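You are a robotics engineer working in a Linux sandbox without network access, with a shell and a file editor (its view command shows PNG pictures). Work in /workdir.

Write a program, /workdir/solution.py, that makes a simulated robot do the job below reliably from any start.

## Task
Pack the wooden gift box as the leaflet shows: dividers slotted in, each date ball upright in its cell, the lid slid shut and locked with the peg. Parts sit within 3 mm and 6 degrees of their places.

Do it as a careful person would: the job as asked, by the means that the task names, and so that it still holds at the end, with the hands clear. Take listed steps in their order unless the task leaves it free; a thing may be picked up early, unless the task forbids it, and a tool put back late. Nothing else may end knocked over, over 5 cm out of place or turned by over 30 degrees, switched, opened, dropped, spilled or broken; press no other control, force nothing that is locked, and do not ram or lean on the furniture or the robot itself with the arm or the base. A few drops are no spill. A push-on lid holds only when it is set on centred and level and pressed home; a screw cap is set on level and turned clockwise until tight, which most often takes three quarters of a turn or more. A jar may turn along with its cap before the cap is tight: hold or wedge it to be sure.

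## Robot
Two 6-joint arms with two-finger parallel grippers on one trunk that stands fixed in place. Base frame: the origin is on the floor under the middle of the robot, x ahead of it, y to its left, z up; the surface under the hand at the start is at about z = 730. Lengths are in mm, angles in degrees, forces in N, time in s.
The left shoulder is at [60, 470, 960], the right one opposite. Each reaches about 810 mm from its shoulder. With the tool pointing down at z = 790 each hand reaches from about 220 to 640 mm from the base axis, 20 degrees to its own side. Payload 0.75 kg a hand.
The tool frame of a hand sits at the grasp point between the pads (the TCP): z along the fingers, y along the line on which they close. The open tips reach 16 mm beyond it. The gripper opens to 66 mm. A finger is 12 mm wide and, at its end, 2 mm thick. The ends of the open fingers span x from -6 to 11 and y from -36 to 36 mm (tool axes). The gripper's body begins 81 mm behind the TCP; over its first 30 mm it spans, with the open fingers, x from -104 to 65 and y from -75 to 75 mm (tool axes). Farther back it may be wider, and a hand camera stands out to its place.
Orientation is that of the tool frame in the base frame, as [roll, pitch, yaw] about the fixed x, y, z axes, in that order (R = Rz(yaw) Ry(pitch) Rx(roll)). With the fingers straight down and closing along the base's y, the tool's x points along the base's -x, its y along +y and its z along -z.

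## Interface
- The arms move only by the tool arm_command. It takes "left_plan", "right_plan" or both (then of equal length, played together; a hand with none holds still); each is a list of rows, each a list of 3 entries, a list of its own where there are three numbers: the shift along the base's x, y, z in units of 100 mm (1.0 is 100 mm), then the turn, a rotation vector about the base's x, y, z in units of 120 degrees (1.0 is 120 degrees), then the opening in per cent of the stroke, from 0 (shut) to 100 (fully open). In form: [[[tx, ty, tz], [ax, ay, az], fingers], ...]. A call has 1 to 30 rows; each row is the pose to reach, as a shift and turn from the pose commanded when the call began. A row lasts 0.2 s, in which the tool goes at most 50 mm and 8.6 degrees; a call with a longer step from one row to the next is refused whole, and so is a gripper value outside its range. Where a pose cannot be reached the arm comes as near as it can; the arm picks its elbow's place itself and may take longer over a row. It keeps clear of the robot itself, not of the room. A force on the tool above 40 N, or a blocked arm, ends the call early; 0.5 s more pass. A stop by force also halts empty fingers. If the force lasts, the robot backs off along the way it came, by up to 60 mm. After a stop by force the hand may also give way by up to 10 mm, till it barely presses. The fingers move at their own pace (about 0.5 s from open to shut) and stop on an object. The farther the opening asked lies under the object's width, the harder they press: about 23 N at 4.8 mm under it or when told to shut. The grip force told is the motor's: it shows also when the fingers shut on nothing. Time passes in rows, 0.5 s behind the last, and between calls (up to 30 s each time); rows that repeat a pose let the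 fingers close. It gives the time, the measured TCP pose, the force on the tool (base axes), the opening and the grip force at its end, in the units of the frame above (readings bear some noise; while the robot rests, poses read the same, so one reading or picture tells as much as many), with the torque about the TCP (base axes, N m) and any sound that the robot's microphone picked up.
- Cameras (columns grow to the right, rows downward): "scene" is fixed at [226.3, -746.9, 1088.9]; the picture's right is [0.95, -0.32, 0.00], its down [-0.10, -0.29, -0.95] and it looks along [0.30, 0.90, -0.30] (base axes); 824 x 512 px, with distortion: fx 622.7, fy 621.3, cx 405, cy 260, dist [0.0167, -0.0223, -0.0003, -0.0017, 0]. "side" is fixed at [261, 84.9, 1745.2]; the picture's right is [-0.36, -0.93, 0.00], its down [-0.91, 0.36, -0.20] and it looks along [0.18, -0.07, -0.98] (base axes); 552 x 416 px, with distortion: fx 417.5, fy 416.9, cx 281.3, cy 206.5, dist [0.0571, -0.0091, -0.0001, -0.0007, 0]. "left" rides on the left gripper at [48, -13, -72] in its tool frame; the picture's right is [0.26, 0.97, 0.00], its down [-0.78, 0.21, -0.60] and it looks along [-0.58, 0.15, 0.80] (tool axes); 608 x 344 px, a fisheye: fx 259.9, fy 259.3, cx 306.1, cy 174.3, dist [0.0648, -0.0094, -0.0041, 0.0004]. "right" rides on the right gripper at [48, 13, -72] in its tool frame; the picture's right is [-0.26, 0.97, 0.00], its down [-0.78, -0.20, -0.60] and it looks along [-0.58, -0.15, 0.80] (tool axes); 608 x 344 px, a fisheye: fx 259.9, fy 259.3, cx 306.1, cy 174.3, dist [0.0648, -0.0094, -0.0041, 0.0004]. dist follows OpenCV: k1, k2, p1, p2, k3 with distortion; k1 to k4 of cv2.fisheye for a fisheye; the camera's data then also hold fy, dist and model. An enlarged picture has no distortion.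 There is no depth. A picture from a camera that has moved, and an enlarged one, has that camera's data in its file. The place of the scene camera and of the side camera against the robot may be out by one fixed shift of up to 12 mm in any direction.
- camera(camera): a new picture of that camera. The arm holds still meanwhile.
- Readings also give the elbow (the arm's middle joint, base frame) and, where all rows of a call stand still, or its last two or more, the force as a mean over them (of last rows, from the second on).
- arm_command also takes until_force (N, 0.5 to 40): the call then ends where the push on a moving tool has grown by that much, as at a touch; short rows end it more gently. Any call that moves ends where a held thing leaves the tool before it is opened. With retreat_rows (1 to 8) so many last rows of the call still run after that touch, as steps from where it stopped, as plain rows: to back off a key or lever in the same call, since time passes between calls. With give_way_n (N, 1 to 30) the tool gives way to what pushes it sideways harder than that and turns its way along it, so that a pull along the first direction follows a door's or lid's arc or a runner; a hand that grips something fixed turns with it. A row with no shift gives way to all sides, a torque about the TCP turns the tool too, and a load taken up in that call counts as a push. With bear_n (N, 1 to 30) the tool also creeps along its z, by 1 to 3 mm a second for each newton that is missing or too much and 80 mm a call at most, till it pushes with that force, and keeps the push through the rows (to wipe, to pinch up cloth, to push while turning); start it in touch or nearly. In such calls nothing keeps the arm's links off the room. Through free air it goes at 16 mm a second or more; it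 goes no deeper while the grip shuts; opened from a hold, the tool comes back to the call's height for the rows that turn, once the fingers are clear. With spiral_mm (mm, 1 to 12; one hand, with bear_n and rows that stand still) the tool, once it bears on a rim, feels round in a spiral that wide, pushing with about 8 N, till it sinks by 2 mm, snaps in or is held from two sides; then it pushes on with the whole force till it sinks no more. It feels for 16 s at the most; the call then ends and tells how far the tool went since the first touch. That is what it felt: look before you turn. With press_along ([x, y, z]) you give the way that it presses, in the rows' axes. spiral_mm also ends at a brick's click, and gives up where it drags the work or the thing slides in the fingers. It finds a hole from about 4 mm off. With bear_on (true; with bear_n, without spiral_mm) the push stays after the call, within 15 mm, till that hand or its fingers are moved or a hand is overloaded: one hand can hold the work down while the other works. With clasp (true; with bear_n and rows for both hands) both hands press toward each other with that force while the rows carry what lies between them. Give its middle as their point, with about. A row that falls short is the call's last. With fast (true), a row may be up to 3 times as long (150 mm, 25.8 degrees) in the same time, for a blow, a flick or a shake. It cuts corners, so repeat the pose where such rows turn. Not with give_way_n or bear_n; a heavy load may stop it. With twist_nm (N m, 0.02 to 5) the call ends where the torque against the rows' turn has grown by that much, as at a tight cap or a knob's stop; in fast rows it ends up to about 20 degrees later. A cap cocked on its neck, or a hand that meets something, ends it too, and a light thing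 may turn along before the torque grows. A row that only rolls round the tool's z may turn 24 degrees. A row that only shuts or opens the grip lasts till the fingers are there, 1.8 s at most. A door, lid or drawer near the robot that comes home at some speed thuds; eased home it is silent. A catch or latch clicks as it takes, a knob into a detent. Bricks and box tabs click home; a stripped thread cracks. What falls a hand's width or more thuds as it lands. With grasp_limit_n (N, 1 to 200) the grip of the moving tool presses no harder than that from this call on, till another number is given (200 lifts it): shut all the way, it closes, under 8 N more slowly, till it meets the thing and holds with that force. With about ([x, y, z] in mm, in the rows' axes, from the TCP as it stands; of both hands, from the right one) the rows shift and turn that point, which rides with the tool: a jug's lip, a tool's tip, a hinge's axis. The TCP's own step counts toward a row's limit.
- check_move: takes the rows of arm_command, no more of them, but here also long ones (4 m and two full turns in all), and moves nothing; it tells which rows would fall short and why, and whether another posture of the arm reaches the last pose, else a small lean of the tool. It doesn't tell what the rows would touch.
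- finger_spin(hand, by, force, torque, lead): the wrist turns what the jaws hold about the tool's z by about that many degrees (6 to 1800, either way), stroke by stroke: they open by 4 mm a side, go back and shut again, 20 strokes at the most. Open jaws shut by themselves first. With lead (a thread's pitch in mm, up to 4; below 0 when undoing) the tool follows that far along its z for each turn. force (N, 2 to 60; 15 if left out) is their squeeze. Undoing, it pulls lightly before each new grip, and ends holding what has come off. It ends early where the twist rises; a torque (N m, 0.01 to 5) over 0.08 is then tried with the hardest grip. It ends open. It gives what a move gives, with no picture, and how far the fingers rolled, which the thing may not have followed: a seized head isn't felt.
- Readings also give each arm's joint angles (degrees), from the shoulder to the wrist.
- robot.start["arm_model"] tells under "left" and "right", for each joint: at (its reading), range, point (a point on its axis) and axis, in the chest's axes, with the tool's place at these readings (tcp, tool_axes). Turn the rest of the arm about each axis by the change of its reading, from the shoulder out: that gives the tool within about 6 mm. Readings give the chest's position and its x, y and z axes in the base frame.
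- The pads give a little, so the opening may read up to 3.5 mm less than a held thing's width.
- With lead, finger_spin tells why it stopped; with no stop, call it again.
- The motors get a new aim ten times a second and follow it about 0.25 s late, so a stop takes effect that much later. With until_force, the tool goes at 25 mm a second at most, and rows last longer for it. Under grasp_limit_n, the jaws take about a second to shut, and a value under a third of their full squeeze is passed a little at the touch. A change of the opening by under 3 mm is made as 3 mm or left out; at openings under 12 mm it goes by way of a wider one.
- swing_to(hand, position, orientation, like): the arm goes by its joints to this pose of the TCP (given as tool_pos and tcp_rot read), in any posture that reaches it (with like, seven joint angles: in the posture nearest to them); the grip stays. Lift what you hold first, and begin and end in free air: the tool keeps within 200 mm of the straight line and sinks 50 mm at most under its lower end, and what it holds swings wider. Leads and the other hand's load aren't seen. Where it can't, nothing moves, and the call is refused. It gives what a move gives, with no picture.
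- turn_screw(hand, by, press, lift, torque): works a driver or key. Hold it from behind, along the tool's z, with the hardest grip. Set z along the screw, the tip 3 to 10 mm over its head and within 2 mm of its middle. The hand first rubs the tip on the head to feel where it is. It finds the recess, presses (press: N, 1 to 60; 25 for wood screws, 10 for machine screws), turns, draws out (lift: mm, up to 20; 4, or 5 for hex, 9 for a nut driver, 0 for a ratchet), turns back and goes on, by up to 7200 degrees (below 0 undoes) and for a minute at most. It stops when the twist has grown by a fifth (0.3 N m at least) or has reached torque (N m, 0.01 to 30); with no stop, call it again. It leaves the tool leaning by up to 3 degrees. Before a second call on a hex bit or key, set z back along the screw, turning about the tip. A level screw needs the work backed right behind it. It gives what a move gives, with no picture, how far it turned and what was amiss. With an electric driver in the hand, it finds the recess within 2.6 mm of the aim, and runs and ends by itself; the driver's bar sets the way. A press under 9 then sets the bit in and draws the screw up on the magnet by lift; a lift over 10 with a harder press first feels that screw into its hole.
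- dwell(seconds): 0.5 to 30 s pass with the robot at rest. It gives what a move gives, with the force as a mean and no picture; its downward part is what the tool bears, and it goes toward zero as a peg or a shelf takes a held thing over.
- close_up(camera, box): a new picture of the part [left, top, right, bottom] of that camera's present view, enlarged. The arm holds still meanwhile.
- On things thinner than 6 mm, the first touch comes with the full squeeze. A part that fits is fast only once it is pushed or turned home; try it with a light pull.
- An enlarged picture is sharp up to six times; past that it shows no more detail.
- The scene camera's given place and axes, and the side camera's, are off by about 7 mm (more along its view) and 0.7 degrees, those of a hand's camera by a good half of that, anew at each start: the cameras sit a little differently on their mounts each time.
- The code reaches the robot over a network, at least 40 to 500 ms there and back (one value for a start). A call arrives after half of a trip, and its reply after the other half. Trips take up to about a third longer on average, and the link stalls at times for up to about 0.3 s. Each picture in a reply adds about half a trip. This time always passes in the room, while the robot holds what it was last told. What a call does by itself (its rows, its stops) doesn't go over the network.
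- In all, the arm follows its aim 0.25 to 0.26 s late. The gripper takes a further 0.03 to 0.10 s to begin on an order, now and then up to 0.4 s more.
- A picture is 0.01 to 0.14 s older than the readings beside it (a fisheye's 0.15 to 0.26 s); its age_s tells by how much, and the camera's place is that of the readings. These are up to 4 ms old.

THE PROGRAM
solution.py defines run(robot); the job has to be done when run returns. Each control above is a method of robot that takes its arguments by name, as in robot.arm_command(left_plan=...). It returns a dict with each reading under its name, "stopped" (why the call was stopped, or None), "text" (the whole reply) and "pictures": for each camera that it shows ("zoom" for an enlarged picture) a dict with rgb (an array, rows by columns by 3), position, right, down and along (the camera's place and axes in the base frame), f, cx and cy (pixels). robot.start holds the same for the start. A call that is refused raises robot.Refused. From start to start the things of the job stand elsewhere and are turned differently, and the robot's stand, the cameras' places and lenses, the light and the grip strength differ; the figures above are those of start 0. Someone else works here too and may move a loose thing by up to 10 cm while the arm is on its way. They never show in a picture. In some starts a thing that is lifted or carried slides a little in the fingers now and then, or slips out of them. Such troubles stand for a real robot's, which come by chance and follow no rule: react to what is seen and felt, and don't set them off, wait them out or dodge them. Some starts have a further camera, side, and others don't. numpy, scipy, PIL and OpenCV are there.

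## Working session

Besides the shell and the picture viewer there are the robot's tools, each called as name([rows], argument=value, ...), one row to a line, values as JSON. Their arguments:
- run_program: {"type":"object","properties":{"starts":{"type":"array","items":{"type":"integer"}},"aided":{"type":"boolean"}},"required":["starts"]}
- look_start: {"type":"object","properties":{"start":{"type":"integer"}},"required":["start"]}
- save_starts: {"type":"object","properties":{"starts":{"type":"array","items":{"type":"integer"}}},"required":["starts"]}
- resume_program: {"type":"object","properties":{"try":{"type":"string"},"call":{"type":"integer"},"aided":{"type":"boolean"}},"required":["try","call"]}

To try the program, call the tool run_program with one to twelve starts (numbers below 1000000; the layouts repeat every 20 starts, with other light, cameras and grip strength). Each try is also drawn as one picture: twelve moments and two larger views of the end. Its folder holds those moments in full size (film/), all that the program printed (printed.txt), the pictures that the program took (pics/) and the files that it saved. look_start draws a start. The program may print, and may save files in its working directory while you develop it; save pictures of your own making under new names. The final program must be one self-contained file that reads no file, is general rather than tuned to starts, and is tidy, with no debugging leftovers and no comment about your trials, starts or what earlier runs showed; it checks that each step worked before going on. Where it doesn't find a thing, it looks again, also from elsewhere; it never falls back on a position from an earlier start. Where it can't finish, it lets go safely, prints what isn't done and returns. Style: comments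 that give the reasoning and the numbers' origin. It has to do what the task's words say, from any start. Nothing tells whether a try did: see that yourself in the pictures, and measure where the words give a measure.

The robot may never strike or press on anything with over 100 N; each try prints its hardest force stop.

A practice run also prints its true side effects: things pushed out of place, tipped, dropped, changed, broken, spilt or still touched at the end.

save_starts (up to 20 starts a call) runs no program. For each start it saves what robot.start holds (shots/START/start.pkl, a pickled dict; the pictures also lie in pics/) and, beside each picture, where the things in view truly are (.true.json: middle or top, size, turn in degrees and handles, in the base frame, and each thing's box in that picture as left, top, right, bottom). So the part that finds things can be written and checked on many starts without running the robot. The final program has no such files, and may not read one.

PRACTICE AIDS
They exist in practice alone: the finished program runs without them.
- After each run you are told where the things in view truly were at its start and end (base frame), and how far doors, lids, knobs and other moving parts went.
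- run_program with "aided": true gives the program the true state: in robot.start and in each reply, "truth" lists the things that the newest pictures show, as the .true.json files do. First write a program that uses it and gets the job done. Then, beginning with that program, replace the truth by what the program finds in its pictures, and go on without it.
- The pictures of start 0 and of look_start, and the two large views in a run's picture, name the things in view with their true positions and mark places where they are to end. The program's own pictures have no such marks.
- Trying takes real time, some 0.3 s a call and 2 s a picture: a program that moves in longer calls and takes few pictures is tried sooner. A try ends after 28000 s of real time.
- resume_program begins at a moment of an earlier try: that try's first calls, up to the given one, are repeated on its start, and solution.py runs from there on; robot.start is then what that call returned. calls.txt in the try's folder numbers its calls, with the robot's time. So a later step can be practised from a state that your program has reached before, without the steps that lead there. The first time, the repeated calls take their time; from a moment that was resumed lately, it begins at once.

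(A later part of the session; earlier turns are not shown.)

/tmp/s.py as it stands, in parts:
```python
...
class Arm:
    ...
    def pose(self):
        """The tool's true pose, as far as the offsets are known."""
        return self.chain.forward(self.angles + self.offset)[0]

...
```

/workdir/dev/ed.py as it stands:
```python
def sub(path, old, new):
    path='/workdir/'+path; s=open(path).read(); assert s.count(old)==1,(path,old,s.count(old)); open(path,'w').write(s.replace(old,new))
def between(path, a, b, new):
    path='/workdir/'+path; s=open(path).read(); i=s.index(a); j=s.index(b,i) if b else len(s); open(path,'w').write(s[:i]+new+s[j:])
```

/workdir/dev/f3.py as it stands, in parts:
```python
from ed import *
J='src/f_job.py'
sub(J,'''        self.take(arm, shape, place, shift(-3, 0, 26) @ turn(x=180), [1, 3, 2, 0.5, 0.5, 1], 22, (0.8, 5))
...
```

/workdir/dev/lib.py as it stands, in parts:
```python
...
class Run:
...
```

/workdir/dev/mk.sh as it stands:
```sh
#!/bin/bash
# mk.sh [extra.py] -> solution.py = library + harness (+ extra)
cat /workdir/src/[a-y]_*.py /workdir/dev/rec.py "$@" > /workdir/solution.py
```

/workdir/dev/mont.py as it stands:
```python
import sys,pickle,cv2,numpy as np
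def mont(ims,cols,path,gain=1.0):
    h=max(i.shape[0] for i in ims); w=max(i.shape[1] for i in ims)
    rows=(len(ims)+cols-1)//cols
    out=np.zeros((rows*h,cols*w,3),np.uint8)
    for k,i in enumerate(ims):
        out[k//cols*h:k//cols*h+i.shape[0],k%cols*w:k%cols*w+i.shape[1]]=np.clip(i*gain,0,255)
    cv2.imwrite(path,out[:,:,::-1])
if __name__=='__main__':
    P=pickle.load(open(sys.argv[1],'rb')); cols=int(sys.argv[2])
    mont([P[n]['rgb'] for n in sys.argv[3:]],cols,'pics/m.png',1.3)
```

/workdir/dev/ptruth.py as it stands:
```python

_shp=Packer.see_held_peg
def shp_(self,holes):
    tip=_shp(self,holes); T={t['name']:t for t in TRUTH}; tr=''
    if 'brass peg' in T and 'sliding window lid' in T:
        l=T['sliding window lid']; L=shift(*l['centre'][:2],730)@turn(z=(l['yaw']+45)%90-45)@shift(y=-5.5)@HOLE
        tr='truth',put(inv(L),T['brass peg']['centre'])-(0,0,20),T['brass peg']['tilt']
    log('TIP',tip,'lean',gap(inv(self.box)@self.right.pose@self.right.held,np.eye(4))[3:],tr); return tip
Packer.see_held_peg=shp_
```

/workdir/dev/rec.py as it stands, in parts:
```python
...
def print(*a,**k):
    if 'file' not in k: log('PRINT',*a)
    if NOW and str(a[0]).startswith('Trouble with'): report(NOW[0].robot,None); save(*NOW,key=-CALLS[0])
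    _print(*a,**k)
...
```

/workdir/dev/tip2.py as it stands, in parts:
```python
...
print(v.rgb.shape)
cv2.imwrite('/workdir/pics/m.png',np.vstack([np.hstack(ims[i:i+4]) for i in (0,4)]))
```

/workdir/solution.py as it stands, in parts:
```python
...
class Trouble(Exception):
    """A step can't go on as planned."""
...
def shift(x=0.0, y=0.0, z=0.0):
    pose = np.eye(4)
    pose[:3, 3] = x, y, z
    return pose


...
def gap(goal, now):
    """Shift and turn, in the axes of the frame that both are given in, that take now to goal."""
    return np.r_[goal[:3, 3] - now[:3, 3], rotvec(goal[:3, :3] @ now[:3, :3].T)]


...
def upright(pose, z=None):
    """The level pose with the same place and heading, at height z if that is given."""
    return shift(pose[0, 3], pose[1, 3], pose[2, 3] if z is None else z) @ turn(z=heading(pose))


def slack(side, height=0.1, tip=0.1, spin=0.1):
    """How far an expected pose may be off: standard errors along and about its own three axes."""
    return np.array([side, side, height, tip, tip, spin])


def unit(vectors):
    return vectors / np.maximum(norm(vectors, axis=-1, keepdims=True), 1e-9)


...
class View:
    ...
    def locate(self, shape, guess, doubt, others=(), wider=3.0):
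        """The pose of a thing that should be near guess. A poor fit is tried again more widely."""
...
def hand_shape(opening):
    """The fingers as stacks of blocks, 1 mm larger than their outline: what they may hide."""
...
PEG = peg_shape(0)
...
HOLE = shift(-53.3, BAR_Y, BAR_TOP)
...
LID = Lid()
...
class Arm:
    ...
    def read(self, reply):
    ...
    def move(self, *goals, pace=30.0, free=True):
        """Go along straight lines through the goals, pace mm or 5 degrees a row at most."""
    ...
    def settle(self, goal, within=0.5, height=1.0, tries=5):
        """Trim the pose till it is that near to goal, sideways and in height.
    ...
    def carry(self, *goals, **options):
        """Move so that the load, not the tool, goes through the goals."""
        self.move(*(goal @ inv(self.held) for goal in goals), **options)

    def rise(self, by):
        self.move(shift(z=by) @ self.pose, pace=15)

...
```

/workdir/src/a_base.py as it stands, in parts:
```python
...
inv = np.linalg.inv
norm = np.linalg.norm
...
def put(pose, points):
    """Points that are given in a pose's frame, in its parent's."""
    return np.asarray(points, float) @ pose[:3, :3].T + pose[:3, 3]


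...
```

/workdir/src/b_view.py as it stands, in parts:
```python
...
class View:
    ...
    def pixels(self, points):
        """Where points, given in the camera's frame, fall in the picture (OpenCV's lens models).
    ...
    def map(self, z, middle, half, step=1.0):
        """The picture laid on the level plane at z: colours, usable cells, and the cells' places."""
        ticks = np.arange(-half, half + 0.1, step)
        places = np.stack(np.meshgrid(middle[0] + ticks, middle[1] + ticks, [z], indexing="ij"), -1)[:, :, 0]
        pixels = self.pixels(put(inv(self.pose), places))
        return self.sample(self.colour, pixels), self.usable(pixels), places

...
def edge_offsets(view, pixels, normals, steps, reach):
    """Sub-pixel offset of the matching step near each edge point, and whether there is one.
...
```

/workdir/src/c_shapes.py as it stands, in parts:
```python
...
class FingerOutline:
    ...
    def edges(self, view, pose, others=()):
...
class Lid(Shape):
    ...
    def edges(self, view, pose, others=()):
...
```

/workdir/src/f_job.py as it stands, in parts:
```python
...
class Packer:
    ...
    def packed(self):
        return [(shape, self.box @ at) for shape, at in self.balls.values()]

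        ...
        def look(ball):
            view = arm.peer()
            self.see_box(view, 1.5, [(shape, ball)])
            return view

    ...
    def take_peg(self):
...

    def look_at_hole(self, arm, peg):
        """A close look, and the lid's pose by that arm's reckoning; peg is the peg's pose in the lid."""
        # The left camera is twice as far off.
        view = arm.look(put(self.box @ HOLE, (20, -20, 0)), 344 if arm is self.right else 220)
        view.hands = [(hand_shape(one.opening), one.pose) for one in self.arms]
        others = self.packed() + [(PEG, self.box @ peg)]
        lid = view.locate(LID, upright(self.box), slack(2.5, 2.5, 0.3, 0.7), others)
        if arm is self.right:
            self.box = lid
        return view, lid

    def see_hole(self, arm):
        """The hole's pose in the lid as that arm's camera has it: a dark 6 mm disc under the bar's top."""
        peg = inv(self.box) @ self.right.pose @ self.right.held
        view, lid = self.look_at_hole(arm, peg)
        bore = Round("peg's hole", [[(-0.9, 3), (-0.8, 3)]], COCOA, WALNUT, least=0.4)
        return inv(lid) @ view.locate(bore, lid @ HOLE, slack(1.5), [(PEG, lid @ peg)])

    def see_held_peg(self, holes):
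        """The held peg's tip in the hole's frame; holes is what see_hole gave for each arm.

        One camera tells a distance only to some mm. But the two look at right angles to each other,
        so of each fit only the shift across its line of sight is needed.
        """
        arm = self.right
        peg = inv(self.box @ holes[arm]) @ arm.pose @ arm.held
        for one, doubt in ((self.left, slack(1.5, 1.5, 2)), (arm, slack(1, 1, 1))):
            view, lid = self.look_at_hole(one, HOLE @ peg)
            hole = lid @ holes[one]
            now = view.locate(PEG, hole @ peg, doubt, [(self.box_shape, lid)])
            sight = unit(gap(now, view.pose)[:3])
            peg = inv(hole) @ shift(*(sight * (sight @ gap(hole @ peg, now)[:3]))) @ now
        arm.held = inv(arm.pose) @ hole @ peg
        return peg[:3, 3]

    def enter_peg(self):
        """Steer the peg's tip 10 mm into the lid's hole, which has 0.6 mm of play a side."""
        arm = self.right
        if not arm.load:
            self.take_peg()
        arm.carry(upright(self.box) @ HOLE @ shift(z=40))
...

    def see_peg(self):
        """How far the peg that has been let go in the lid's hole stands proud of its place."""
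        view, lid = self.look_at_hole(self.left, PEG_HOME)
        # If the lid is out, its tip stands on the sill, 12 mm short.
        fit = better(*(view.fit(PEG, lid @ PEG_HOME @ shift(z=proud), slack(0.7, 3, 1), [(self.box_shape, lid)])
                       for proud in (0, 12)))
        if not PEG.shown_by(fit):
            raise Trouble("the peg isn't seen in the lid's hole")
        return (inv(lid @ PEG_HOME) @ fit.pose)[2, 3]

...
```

```bash
cd /workdir && d=$(ls -d runs/*_start120 | tail -1); echo $d; grep -E "TIP|PRINT|STOP|see_hole<|see_peg<" $d/log.txt | grep -v "look_at" | cut -c1-140
```

```text
runs/057_start120
553 #6 see_hole<sh_ peg's_hole 0.43 30 [-0.1  1.3 -0.   0.   0.  -0. ] @ [325.3 124.5 787.2]
553 #7 see_hole<sh_ peg's_hole 0.44 31 [-0.1  1.5 -0.   0.   0.  -0. ] @ [325.3 124.6 787.2]
554 #9 see_hole<sh_ peg's_hole 0.71 50 [ 1.4  0.7  0.   0.  -0.  -0. ] @ [328.  122.8 791.3]
556 TIP [-3.7 -6.4 13.8] lean [-0.5 -0.2  0.5] ('truth', array([-3.1, -1.5, 14. ]), 3)
559 TIP [-0.3 -0.9  8.4] lean [-1.  1.  0.] ('truth', array([1. , 6.4, 8. ]), 2)
562 TIP [-0.6  0.4  0.3] lean [-2.   1.   0.4] ('truth', array([1. , 6.4, 0. ]), 2)
565 TIP [-0.2  2.1 -0.5] lean [-2.   1.4  0.7] ('truth', array([1.1, 8.4, 0. ]), 3)
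570 #30 see_hole<sh_ peg's_hole 0.46 32 [-0.2  1.4 -0.   0.   0.  -0. ] @ [324.9 124.  786.5]
570 #31 see_hole<sh_ peg's_hole 0.47 33 [-0.2  1.5 -0.   0.   0.  -0. ] @ [324.9 124.1 786.5]
571 #33 see_hole<sh_ peg's_hole 0.63 44 [ 1.2  1.1  0.   0.  -0.  -0. ] @ [328.3 123.6 790.5]
573 TIP [ 4.8 -1.3 26.7] lean [ 1.  -0.7  0. ] ('truth', array([-0.1,  0.4, 26. ]), 1)
576 TIP [ 2.9  0.8 10.4] lean [ 0.   0.6 -0.1] ('truth', array([-2. ,  3.5, 11. ]), 1)
579 TIP [-1.1 -0.5  9.6] lean [-1.4  0.3 -0.1] ('truth', array([-6.1,  2.6, 10. ]), 1)
582 TIP [-0.6  0.4 10.2] lean [-1.5  0.5  0.1] ('truth', array([-6. ,  4.5, 10. ]), 1)
585 TIP [-1.6 -2.5  5.3] lean [-1.7  0.9  0.1] ('truth', array([-6.1,  1.6,  6. ]), 1)
588 TIP [-0.   0.4  6.6] lean [ 0.8 -0.8  0.1] ('truth', array([-5. ,  3.5,  6. ]), 1)
591 TIP [ 0.7  2.3 -0. ] lean [0.9 0.6 0. ] ('truth', array([-4. ,  3.5,  0. ]), 1)
595 #73 see_hole<sh_ peg's_hole 0.43 30 [ 0.   0.9 -0.   0.   0.  -0. ] @ [324.9 124.8 786.5]
595 #74 see_hole<sh_ peg's_hole 0.44 31 [-0.2  1.  -0.   0.   0.  -0. ] @ [324.8 124.9 786.5]
596 #76 see_hole<sh_ peg's_hole 0.74 52 [ 1.3  0.4  0.   0.  -0.  -0. ] @ [328.1 122.2 790.7]
598 TIP [-0.4 -0.7 20.1] lean [1.2 0.6 0.1] ('truth', array([-1.1, -1.5, 20. ]), 1)
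601 TIP [-0.5 -2.1  6.8] lean [-0.4 -0.5 -0.1] ('truth', array([-1.1, -1.5,  7. ]), 2)
604 TIP [0.4 0.7 8.5] lean [ 0.7 -0.7 -0.2] ('truth', array([-0.1,  0.4,  8. ]), 1)
607 TIP [-0.5  0.4 -6.5] lean [ 0.6 -0.9 -0.2] ('truth', array([ 0.9,  0.4, -6. ]), 1)
611 #96 see_peg<lock peg 1.00 55 [-0.  -0.   0.1 -0.2 -0.   0. ] @ [323.7 124.1 760.7]
611 #97 see_peg<lock peg 0.11 9 [-0.   0.  -3.5 -0.1 -0.  -0. ] @ [323.8 124.1 769.1]
```

```bash
cd /workdir/dev && cat > hole.py <<'EOF'
from lib import *
ims=[]
for name in sys.argv[1:]:
    R=Run(name); seen=set()
    for k,f in enumerate(R.fits):
        if f['shape'][1].get('name')=="peg's hole" and f['call'] not in seen and len(seen)<2:
            seen.add(f['call']); v=R[k]; c=v.pixels(put(inv(v.pose),v.fitted[:3,3])); h=28
            x0,y0=int(c[0]-h),int(c[1]-h); s=400/(2*h)
            im=np.ascontiguousarray(cv2.resize(np.clip(v.rgb[y0:y0+2*h,x0:x0+2*h]*1.8,0,255).astype(np.uint8),(400,400),interpolation=cv2.INTER_CUBIC))
            P,px,n,st=v.shape.edges(v,inv(v.pose)@v.fitted,[]); off,found=edge_offsets(v,px,n,st,2)
            for u,ok in zip((px-[x0,y0]+.5)*s,found&(abs(off)<1)): cv2.circle(im,tuple(int(a) for a in u),1,(0,255,255) if ok else (255,0,255),-1)
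            a=np.radians(np.arange(0,360,20)); ring=put(inv(v.pose)@v.prior,np.c_[4.5*np.cos(a),4.5*np.sin(a),0*a])
            for u in (v.pixels(ring)-[x0,y0]+.5)*s: cv2.circle(im,tuple(int(a) for a in u),1,(255,255,255),-1)
            ims.append(im)
while len(ims)%4: ims.append(ims[0]*0)
cv2.imwrite('/workdir/pics/m.png',np.vstack([np.hstack(ims[i:i+4]) for i in range(0,len(ims),4)])[:,:,::-1])
EOF
python3 hole.py 056_start121 057_start120
```

```text
(no output)
```

View /workdir/pics/m.png

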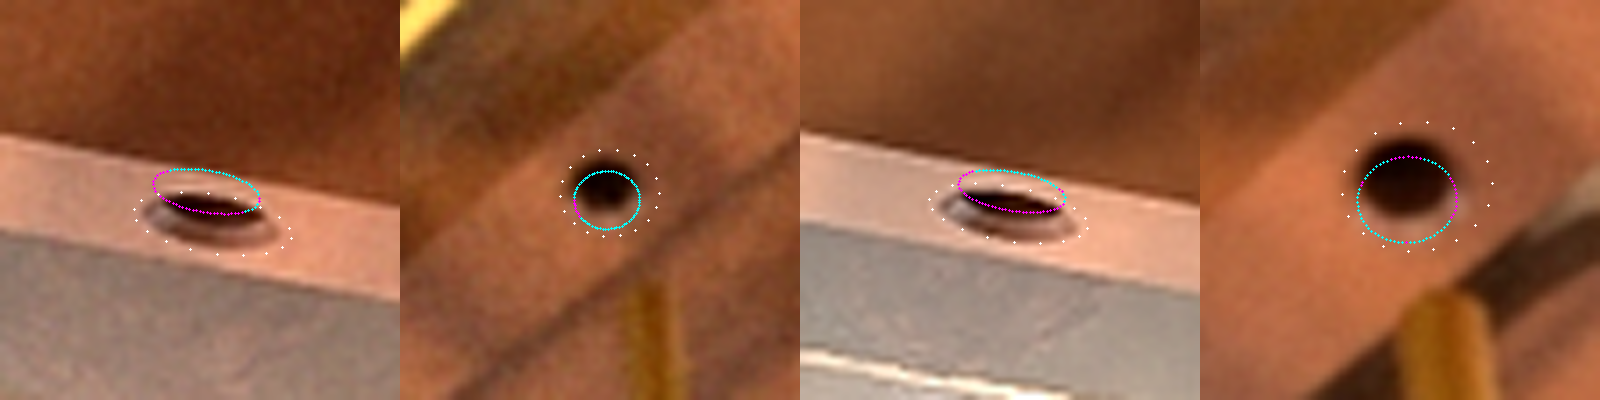

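```bash
cd /workdir && sed -n 1,94p src/b_view.py; cd dev; python3 - <<'EOF'
from lib import *
R=Run('057_start120')
for k in (6,9):
    v=R[k]; P,px,n,st=v.shape.edges(v,inv(v.pose)@v.fitted,[]); off,found=edge_offsets(v,px,n,st,2)
    print(v.rgb.shape,v.focal,v.centre,px.mean(0),np.ptp(px,axis=0)); print(off[::4],found[::4].astype(int))
    c=px.mean(0).round().astype(int); print(v.rgb[c[1]-10:c[1]+11,c[0],0]); print(px[::4,1])
EOF
```

```text
# ---------------------------------------------------------------- pictures

class View:
    """A picture with its lens. pose is the camera's place as the robot reads it."""

    def __init__(self, picture):
        self.rgb = picture["rgb"]
        self.height, self.width = self.rgb.shape[:2]
        self.focal = np.array([picture["f"], picture.get("fy", picture["f"])])
        self.fisheye = picture.get("model") == "fisheye"
        # A fisheye's centre counts from the corner of the first pixel, not from its middle.
        self.centre = np.array([picture["cx"], picture["cy"]]) - 0.5 * self.fisheye
        self.dist = np.asarray(picture.get("dist", np.zeros(5)), float)
        self.pose = shift(*picture["position"])
        axes = np.array([picture["right"], picture["down"], picture["along"]]).T
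        self.pose[:3, :3] = Rotation.from_matrix(axes).as_matrix()
        smooth = cv2.GaussianBlur(self.rgb.astype(np.float32), (0, 0), 0.6)  # against the grain
        self.colour = smooth + 8  # the 8 keeps the noise of dark pixels out of the ratios
        # All wood has 1.6 times as much red as blue, or more. What is broad, dark and grey instead
        # is the robot or a corner of the fisheye.
        smooth = cv2.GaussianBlur(smooth, (0, 0), 1.2)
        grey = (smooth[..., 0] < 1.25 * smooth[..., 2] + 4) & (smooth.max(2) < 90)
        grey = cv2.morphologyEx(grey.astype(np.uint8), cv2.MORPH_OPEN, np.ones((7, 7), np.uint8))
        self.blind = cv2.dilate(grey, np.ones((7, 7), np.uint8))
        self.hands = []  # (shape, pose) of the fingers that may stand in the way

    def pixels(self, points):
        """Where points, given in the camera's frame, fall in the picture (OpenCV's lens models).

        The polynomials are cut off well outside the picture, where they would fold back into it.
        """
        k = self.dist
        if self.fisheye:
            radius = np.maximum(np.hypot(points[..., 0], points[..., 1]), 1e-9)
            angle = np.arctan2(radius, points[..., 2])
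            a2 = np.minimum(angle, 1.5) ** 2
            bent = angle * (1 + a2 * (k[0] + a2 * (k[1] + a2 * (k[2] + a2 * k[3]))))
            return points[..., :2] * (bent / radius)[..., None] * self.focal + self.centre
        x, y = np.moveaxis(points[..., :2] / np.maximum(points[..., 2:], 1e-3), -1, 0)
        r2 = np.minimum(x * x + y * y, 2.0)
        gain = 1 + r2 * (k[0] + r2 * k[1])
        flat = np.stack([x * gain + 2 * k[2] * x * y + k[3] * (r2 + 2 * x * x),
                         y * gain + 2 * k[3] * x * y + k[2] * (r2 + 2 * y * y)], -1)
        return flat * self.focal + self.centre

    def rays(self, pixels):
        """Unit rays in the camera's frame through the pixels."""
        pixels = np.asarray(pixels, float)
        flat = (pixels - self.centre) / self.focal
        for _ in range(8):
            if self.fisheye:
                angle = norm(flat, axis=-1, keepdims=True)
                rays = np.concatenate([flat * np.sinc(angle / np.pi), np.cos(angle)], -1)
            else:
                rays = unit(np.concatenate([flat, np.ones_like(flat[..., :1])], -1))
            flat = flat + (pixels - self.pixels(rays)) / self.focal
        return rays

    def sample(self, image, pixels):
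        """Bilinear look-up at an (n, m, 2) array of pixels."""
        return cv2.remap(image, pixels.astype(np.float32), None, cv2.INTER_LINEAR,
                         borderMode=cv2.BORDER_REPLICATE)

    def usable(self, pixels):
        """Which pixels lie in the picture and not on the robot."""
        col, row = np.moveaxis(np.rint(np.clip(pixels, -9, 1e4)).astype(int), -1, 0)
        inside = (col > 1) & (row > 1) & (col < self.width - 2) & (row < self.height - 2)
        return inside & (self.blind[row * inside, col * inside] == 0)

    def map(self, z, middle, half, step=1.0):
        """The picture laid on the level plane at z: colours, usable cells, and the cells' places."""
        ticks = np.arange(-half, half + 0.1, step)
        places = np.stack(np.meshgrid(middle[0] + ticks, middle[1] + ticks, [z], indexing="ij"), -1)[:, :, 0]
        pixels = self.pixels(put(inv(self.pose), places))
        return self.sample(self.colour, pixels), self.usable(pixels), places

    def middle(self, z):
        """Where the camera's axis meets the level plane at z."""
        return self.pose[:3, 3] + self.pose[:3, 2] * (z - self.pose[2, 3]) / self.pose[2, 2]

    def fit(self, shape, prior, doubt, others=(), enough=0.75):
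        """The Fit of a shape near prior, whose standard errors in its own axes are doubt.

        others holds (shape, pose) of the things that may stand before or behind it.
        """
        back = inv(self.pose)
        others = [(other, back @ place) for other, place in list(others) + self.hands]
        fit = fit_shape(self, shape, back @ prior, doubt, others, enough)
        fit.pose = self.pose @ fit.pose
        return fit

    def locate(self, shape, guess, doubt, others=(), wider=3.0):
(608, 608, 3) [602.8 602.8] [372.2 160.4] [284.16 241.28] [14.87  5.94]
[-0.44  2.   -1.33 -2.   -2.   -2.    2.    2.    2.   -1.71 -2.    0.29 -0.22 -0.37 -0.27 -0.07  0.43  1.5 ] [1 0 0 0 0 0 0 0 0 1 0 1 1 1 1 1 1 0]
[ 57  59  60  59  60  62  62  69 112 123 127  33  31  30  54  80  69  84 136 125  96]
[242.2  243.68 244.16 244.25 244.11 243.79 243.29 242.59 241.56 239.88 238.7  238.35 238.33 238.51 238.87 239.42 240.19 241.34]
(608, 608, 3) [268.6 268.6] [469.4 310. ] [449.53 196.49] [13.85 12.03]
[ 1.52  1.36  0.35  0.03  0.11 -0.27  0.23  0.57  0.98  0.56 -1.08  0.28  0.89  1.41  1.07 -0.04 -0.25  1.61] [1 1 1 1 1 1 1 1 1 1 1 1 1 1 1 1 1 1]
[ 90  75  46  19   9  11  12  15  19  21  24  27  39  68  94 104 106 107 106 107 109]
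[196.19 198.46 200.37 201.7  202.41 202.45 201.8  200.46 198.51 196.21 194.01 192.23 191.05 190.51 190.63 191.46 192.96 195.04]
```

```bash
cd /workdir/dev && cat > hole2.py <<'EOF'
from lib import *
def spot(view,place):
    colour,_,places=view.map(place[2],place,6,0.25); red=colour[...,0]
    dark=(0.6*np.median(red)-red).clip(0)
    if not dark.any(): return place*np.nan,0,red
    return np.average(places.reshape(-1,3),0,dark.ravel()),(dark>0).sum()/16,red
ims=[]
for d in sorted(glob.glob('/workdir/runs/04[0-3]_*')+glob.glob('/workdir/runs/05[0-7]_*')):
    try: R=Run(os.path.basename(d))
    except Exception as e: continue
    seen=set()
    for k,f in enumerate(R.fits):
        if f['shape'][1].get('name')=="peg's hole" and f['call'] not in seen and len(seen)<(2 if '055'<d[14:17]+'z' else 1):
            seen.add(f['call'])
            try: v=R[k]
            except Exception: continue
            p,a,red=spot(v,put(v.prior,(0,0,-1)))
            print(os.path.basename(d),'dist %.0f'%norm(v.pose[:3,3]-p),'spot',put(inv(v.prior),p)[:2],'area %.0f'%a,'min/med %.2f'%(red.min()/np.median(red)),'edgefit',put(inv(v.prior),v.fitted[:3,3])[:2])
            im=cv2.resize(np.clip(red*1.5,0,255).astype(np.uint8),(196,196)); c=(p-put(v.prior,(0,0,-1)))*16+98
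            if a: cv2.circle(im,(int(c[1]),int(c[0])),2,255,-1)
            ims.append(im)
while len(ims)%8: ims.append(ims[0]*0)
cv2.imwrite('/workdir/pics/m.png',np.vstack([np.hstack(ims[i:i+8]) for i in range(0,len(ims),8)]))
EOF
python3 hole2.py
```

```text
043_start53 dist 133 spot [-0.1  -1.33] area 24 min/med 0.18 edgefit [0.13 0.34]
043_start54 dist 143 spot [-0.87 -1.12] area 26 min/med 0.22 edgefit [ 0.33 -0.83]
043_start55 dist 136 spot [-0.64 -0.91] area 25 min/med 0.18 edgefit [-0.56  0.82]
043_start56 dist 134 spot [-0.11 -1.1 ] area 24 min/med 0.20 edgefit [0.02 0.56]
043_start57 dist 130 spot [ 0.1  -0.89] area 25 min/med 0.17 edgefit [0.68 0.89]
043_start58 dist 142 spot [-0.15 -1.35] area 23 min/med 0.19 edgefit [0.35 0.39]
043_start59 dist 139 spot [ 0.04 -0.8 ] area 24 min/med 0.22 edgefit [0.46 0.87]
043_start60 dist 128 spot [ 0.19 -0.64] area 23 min/med 0.21 edgefit [0.38 0.98]
043_start61 dist 138 spot [-0.13 -1.43] area 24 min/med 0.17 edgefit [0.07 0.2 ]
043_start62 dist 134 spot [ 0.25 -0.56] area 22 min/med 0.21 edgefit [0.86 1.33]
043_start63 dist 138 spot [-0.64 -0.87] area 24 min/med 0.18 edgefit [-0.32  0.93]
043_start64 dist 138 spot [-0.1  -1.31] area 25 min/med 0.20 edgefit [ 1.25 -0.69]
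050_start120 dist 125 spot [ 0.14 -0.71] area 21 min/med 0.20 edgefit [1.69 0.65]
050_start121 dist 138 spot [ 0.12 -0.7 ] area 22 min/med 0.17 edgefit [1.23 0.78]
051_start121 dist 140 spot [ 0.22 -0.65] area 22 min/med 0.16 edgefit [1.58 0.41]
052_start120 dist 124 spot [ 0.07 -0.63] area 21 min/med 0.23 edgefit [0.59 1.01]
053_start121 dist 138 spot [ 0.17 -0.74] area 21 min/med 0.22 edgefit [1.58 0.41]
055_start121 dist 251 spot [-0.54 -0.51] area 20 min/med 0.26 edgefit [0.09 2.43]
055_start121 dist 137 spot [ 0.16 -0.86] area 21 min/med 0.17 edgefit [1.14 0.43]
056_start121 dist 251 spot [-0.54 -0.72] area 17 min/med 0.26 edgefit [-0.8   2.46]
056_start121 dist 134 spot [ 0.06 -0.55] area 19 min/med 0.22 edgefit [1.03 0.8 ]
057_start120 dist 250 spot [-0.47 -1.4 ] area 18 min/med 0.24 edgefit [-0.11  1.35]
057_start120 dist 126 spot [ 0.28 -0.63] area 22 min/med 0.18 edgefit [1.38 0.72]
```

View /workdir/pics/m.png

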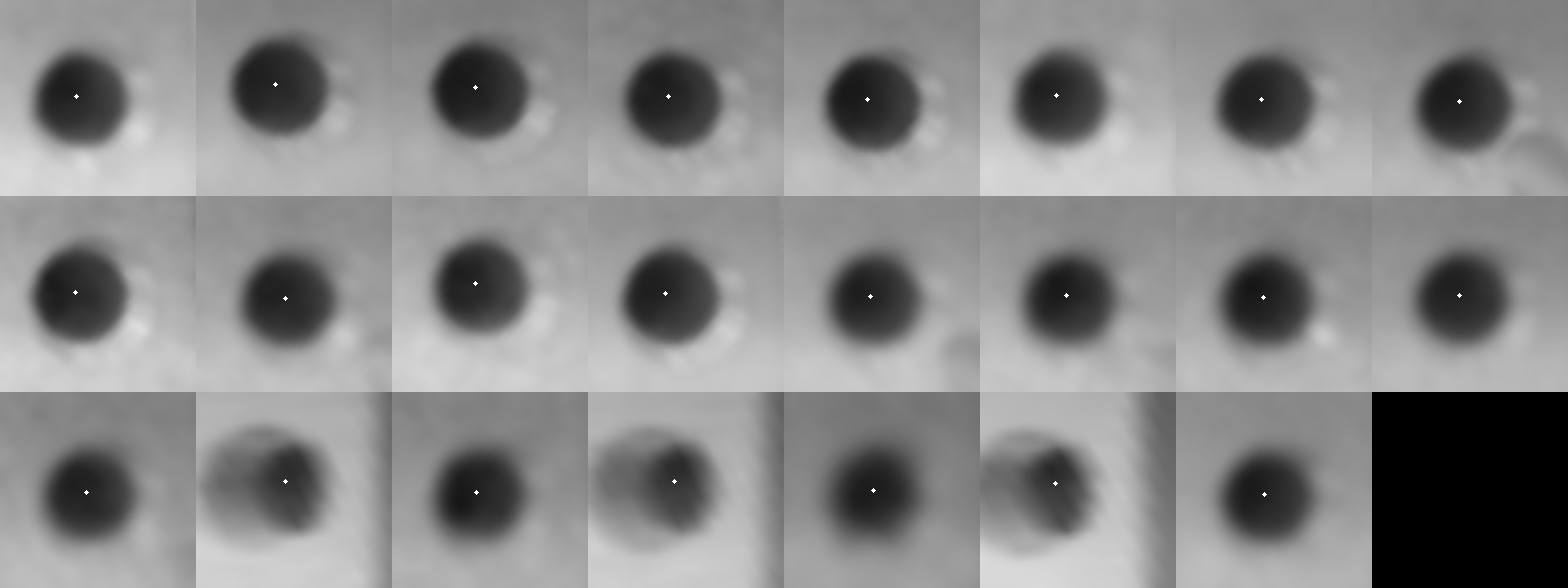

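```bash
cd /workdir && python3 - <<'EOF'
import sys; sys.path.insert(0,'dev')
from ed import *
between('src/f_job.py','    def look_at_hole(self, arm, peg):','    def see_peg(self):','''    def look_at_hole(self, arm, peg):
        """A close look, and the lid's pose by that arm's reckoning; peg is the peg's pose in the lid."""
        # The left camera is twice as far off.
        view = arm.look(put(self.box @ HOLE, (20, -20, 0)), 344 if arm is self.right else 220)
        view.hands = [(hand_shape(one.opening), one.pose) for one in self.arms]
        others = self.packed() + [(PEG, self.box @ peg)]
        return view, view.locate(LID, upright(self.box), slack(2.5, 2.5, 0.3, 0.7), others)

    def see_held_peg(self):
        """The held peg's tip in the hole's frame, from both hands' cameras.

        One camera tells a distance only to some mm. But the two look at right angles to each other,
        so of each fit only the shift across its line of sight is needed.
        """
        arm = self.right
        peg = inv(self.box) @ arm.pose @ arm.held
        for one, doubt in ((self.left, slack(1.5, 1.5, 2)), (arm, slack(1, 1, 1))):
            view, lid = self.look_at_hole(one, peg)
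            now = view.locate(PEG, lid @ peg, doubt, [(self.box_shape, lid)])
            sight = unit(gap(now, view.pose)[:3])
            peg = inv(lid) @ shift(*(sight * (sight @ gap(lid @ peg, now)[:3]))) @ now
        self.box, arm.held = lid, inv(arm.pose) @ lid @ peg
        return gap(peg, HOLE)[:3]

    def enter_peg(self):
        """Steer the peg's tip into the lid's hole, which has 0.6 mm of play a side."""
        arm = self.right
        if not arm.load:
            self.take_peg()
        arm.carry(upright(self.box) @ HOLE @ shift(z=40))
        for _ in range(4):
            arm.settle(upright(self.box) @ HOLE @ shift(z=22) @ inv(arm.held), 2, 3)
            self.see_held_peg()
            arm.carry(upright(self.box) @ HOLE @ shift(z=7), pace=6)
            for _ in range(14):
                tip = self.see_held_peg()
                if tip[2] < -6:  # deep enough to stand when let go
                    return
                # A funnel at the hole's mouth takes up 1.6 mm. Beside it a long push would swing the
                # peg round between the pads, so the first one ends just under the bar's top.
                if norm(tip[:2]) < (0.9 if tip[2] > 1 else 1.6) and tip[2] < 10:
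                    arm.move(shift(z=(-4 if tip[2] > 1 else -10) - tip[2]) @ arm.pose, pace=3, free=False)
                elif tip[2] > 1:
                    error = (0, 0, np.clip(tip[2], 5, 7)) - tip
                    arm.settle(shift(*(self.box[:3, :3] @ error)) @ arm.pose, 0.2, 3, 1)
                else:
                    break
            arm.rise(20)
        raise Trouble("the peg doesn't enter the lid's hole")

''')
EOF
sed -i 's/def shp_(self,holes)/def shp_(self)/; s/_shp(self,holes)/_shp(self)/' dev/ptruth.py
dev/mk.sh dev/ptruth.py; python3 -c "import ast;ast.parse(open('solution.py').read())"; awk 'length>110{print FILENAME": "FNR}' src/*.py
```

```text
src/f_job.py: 868
```

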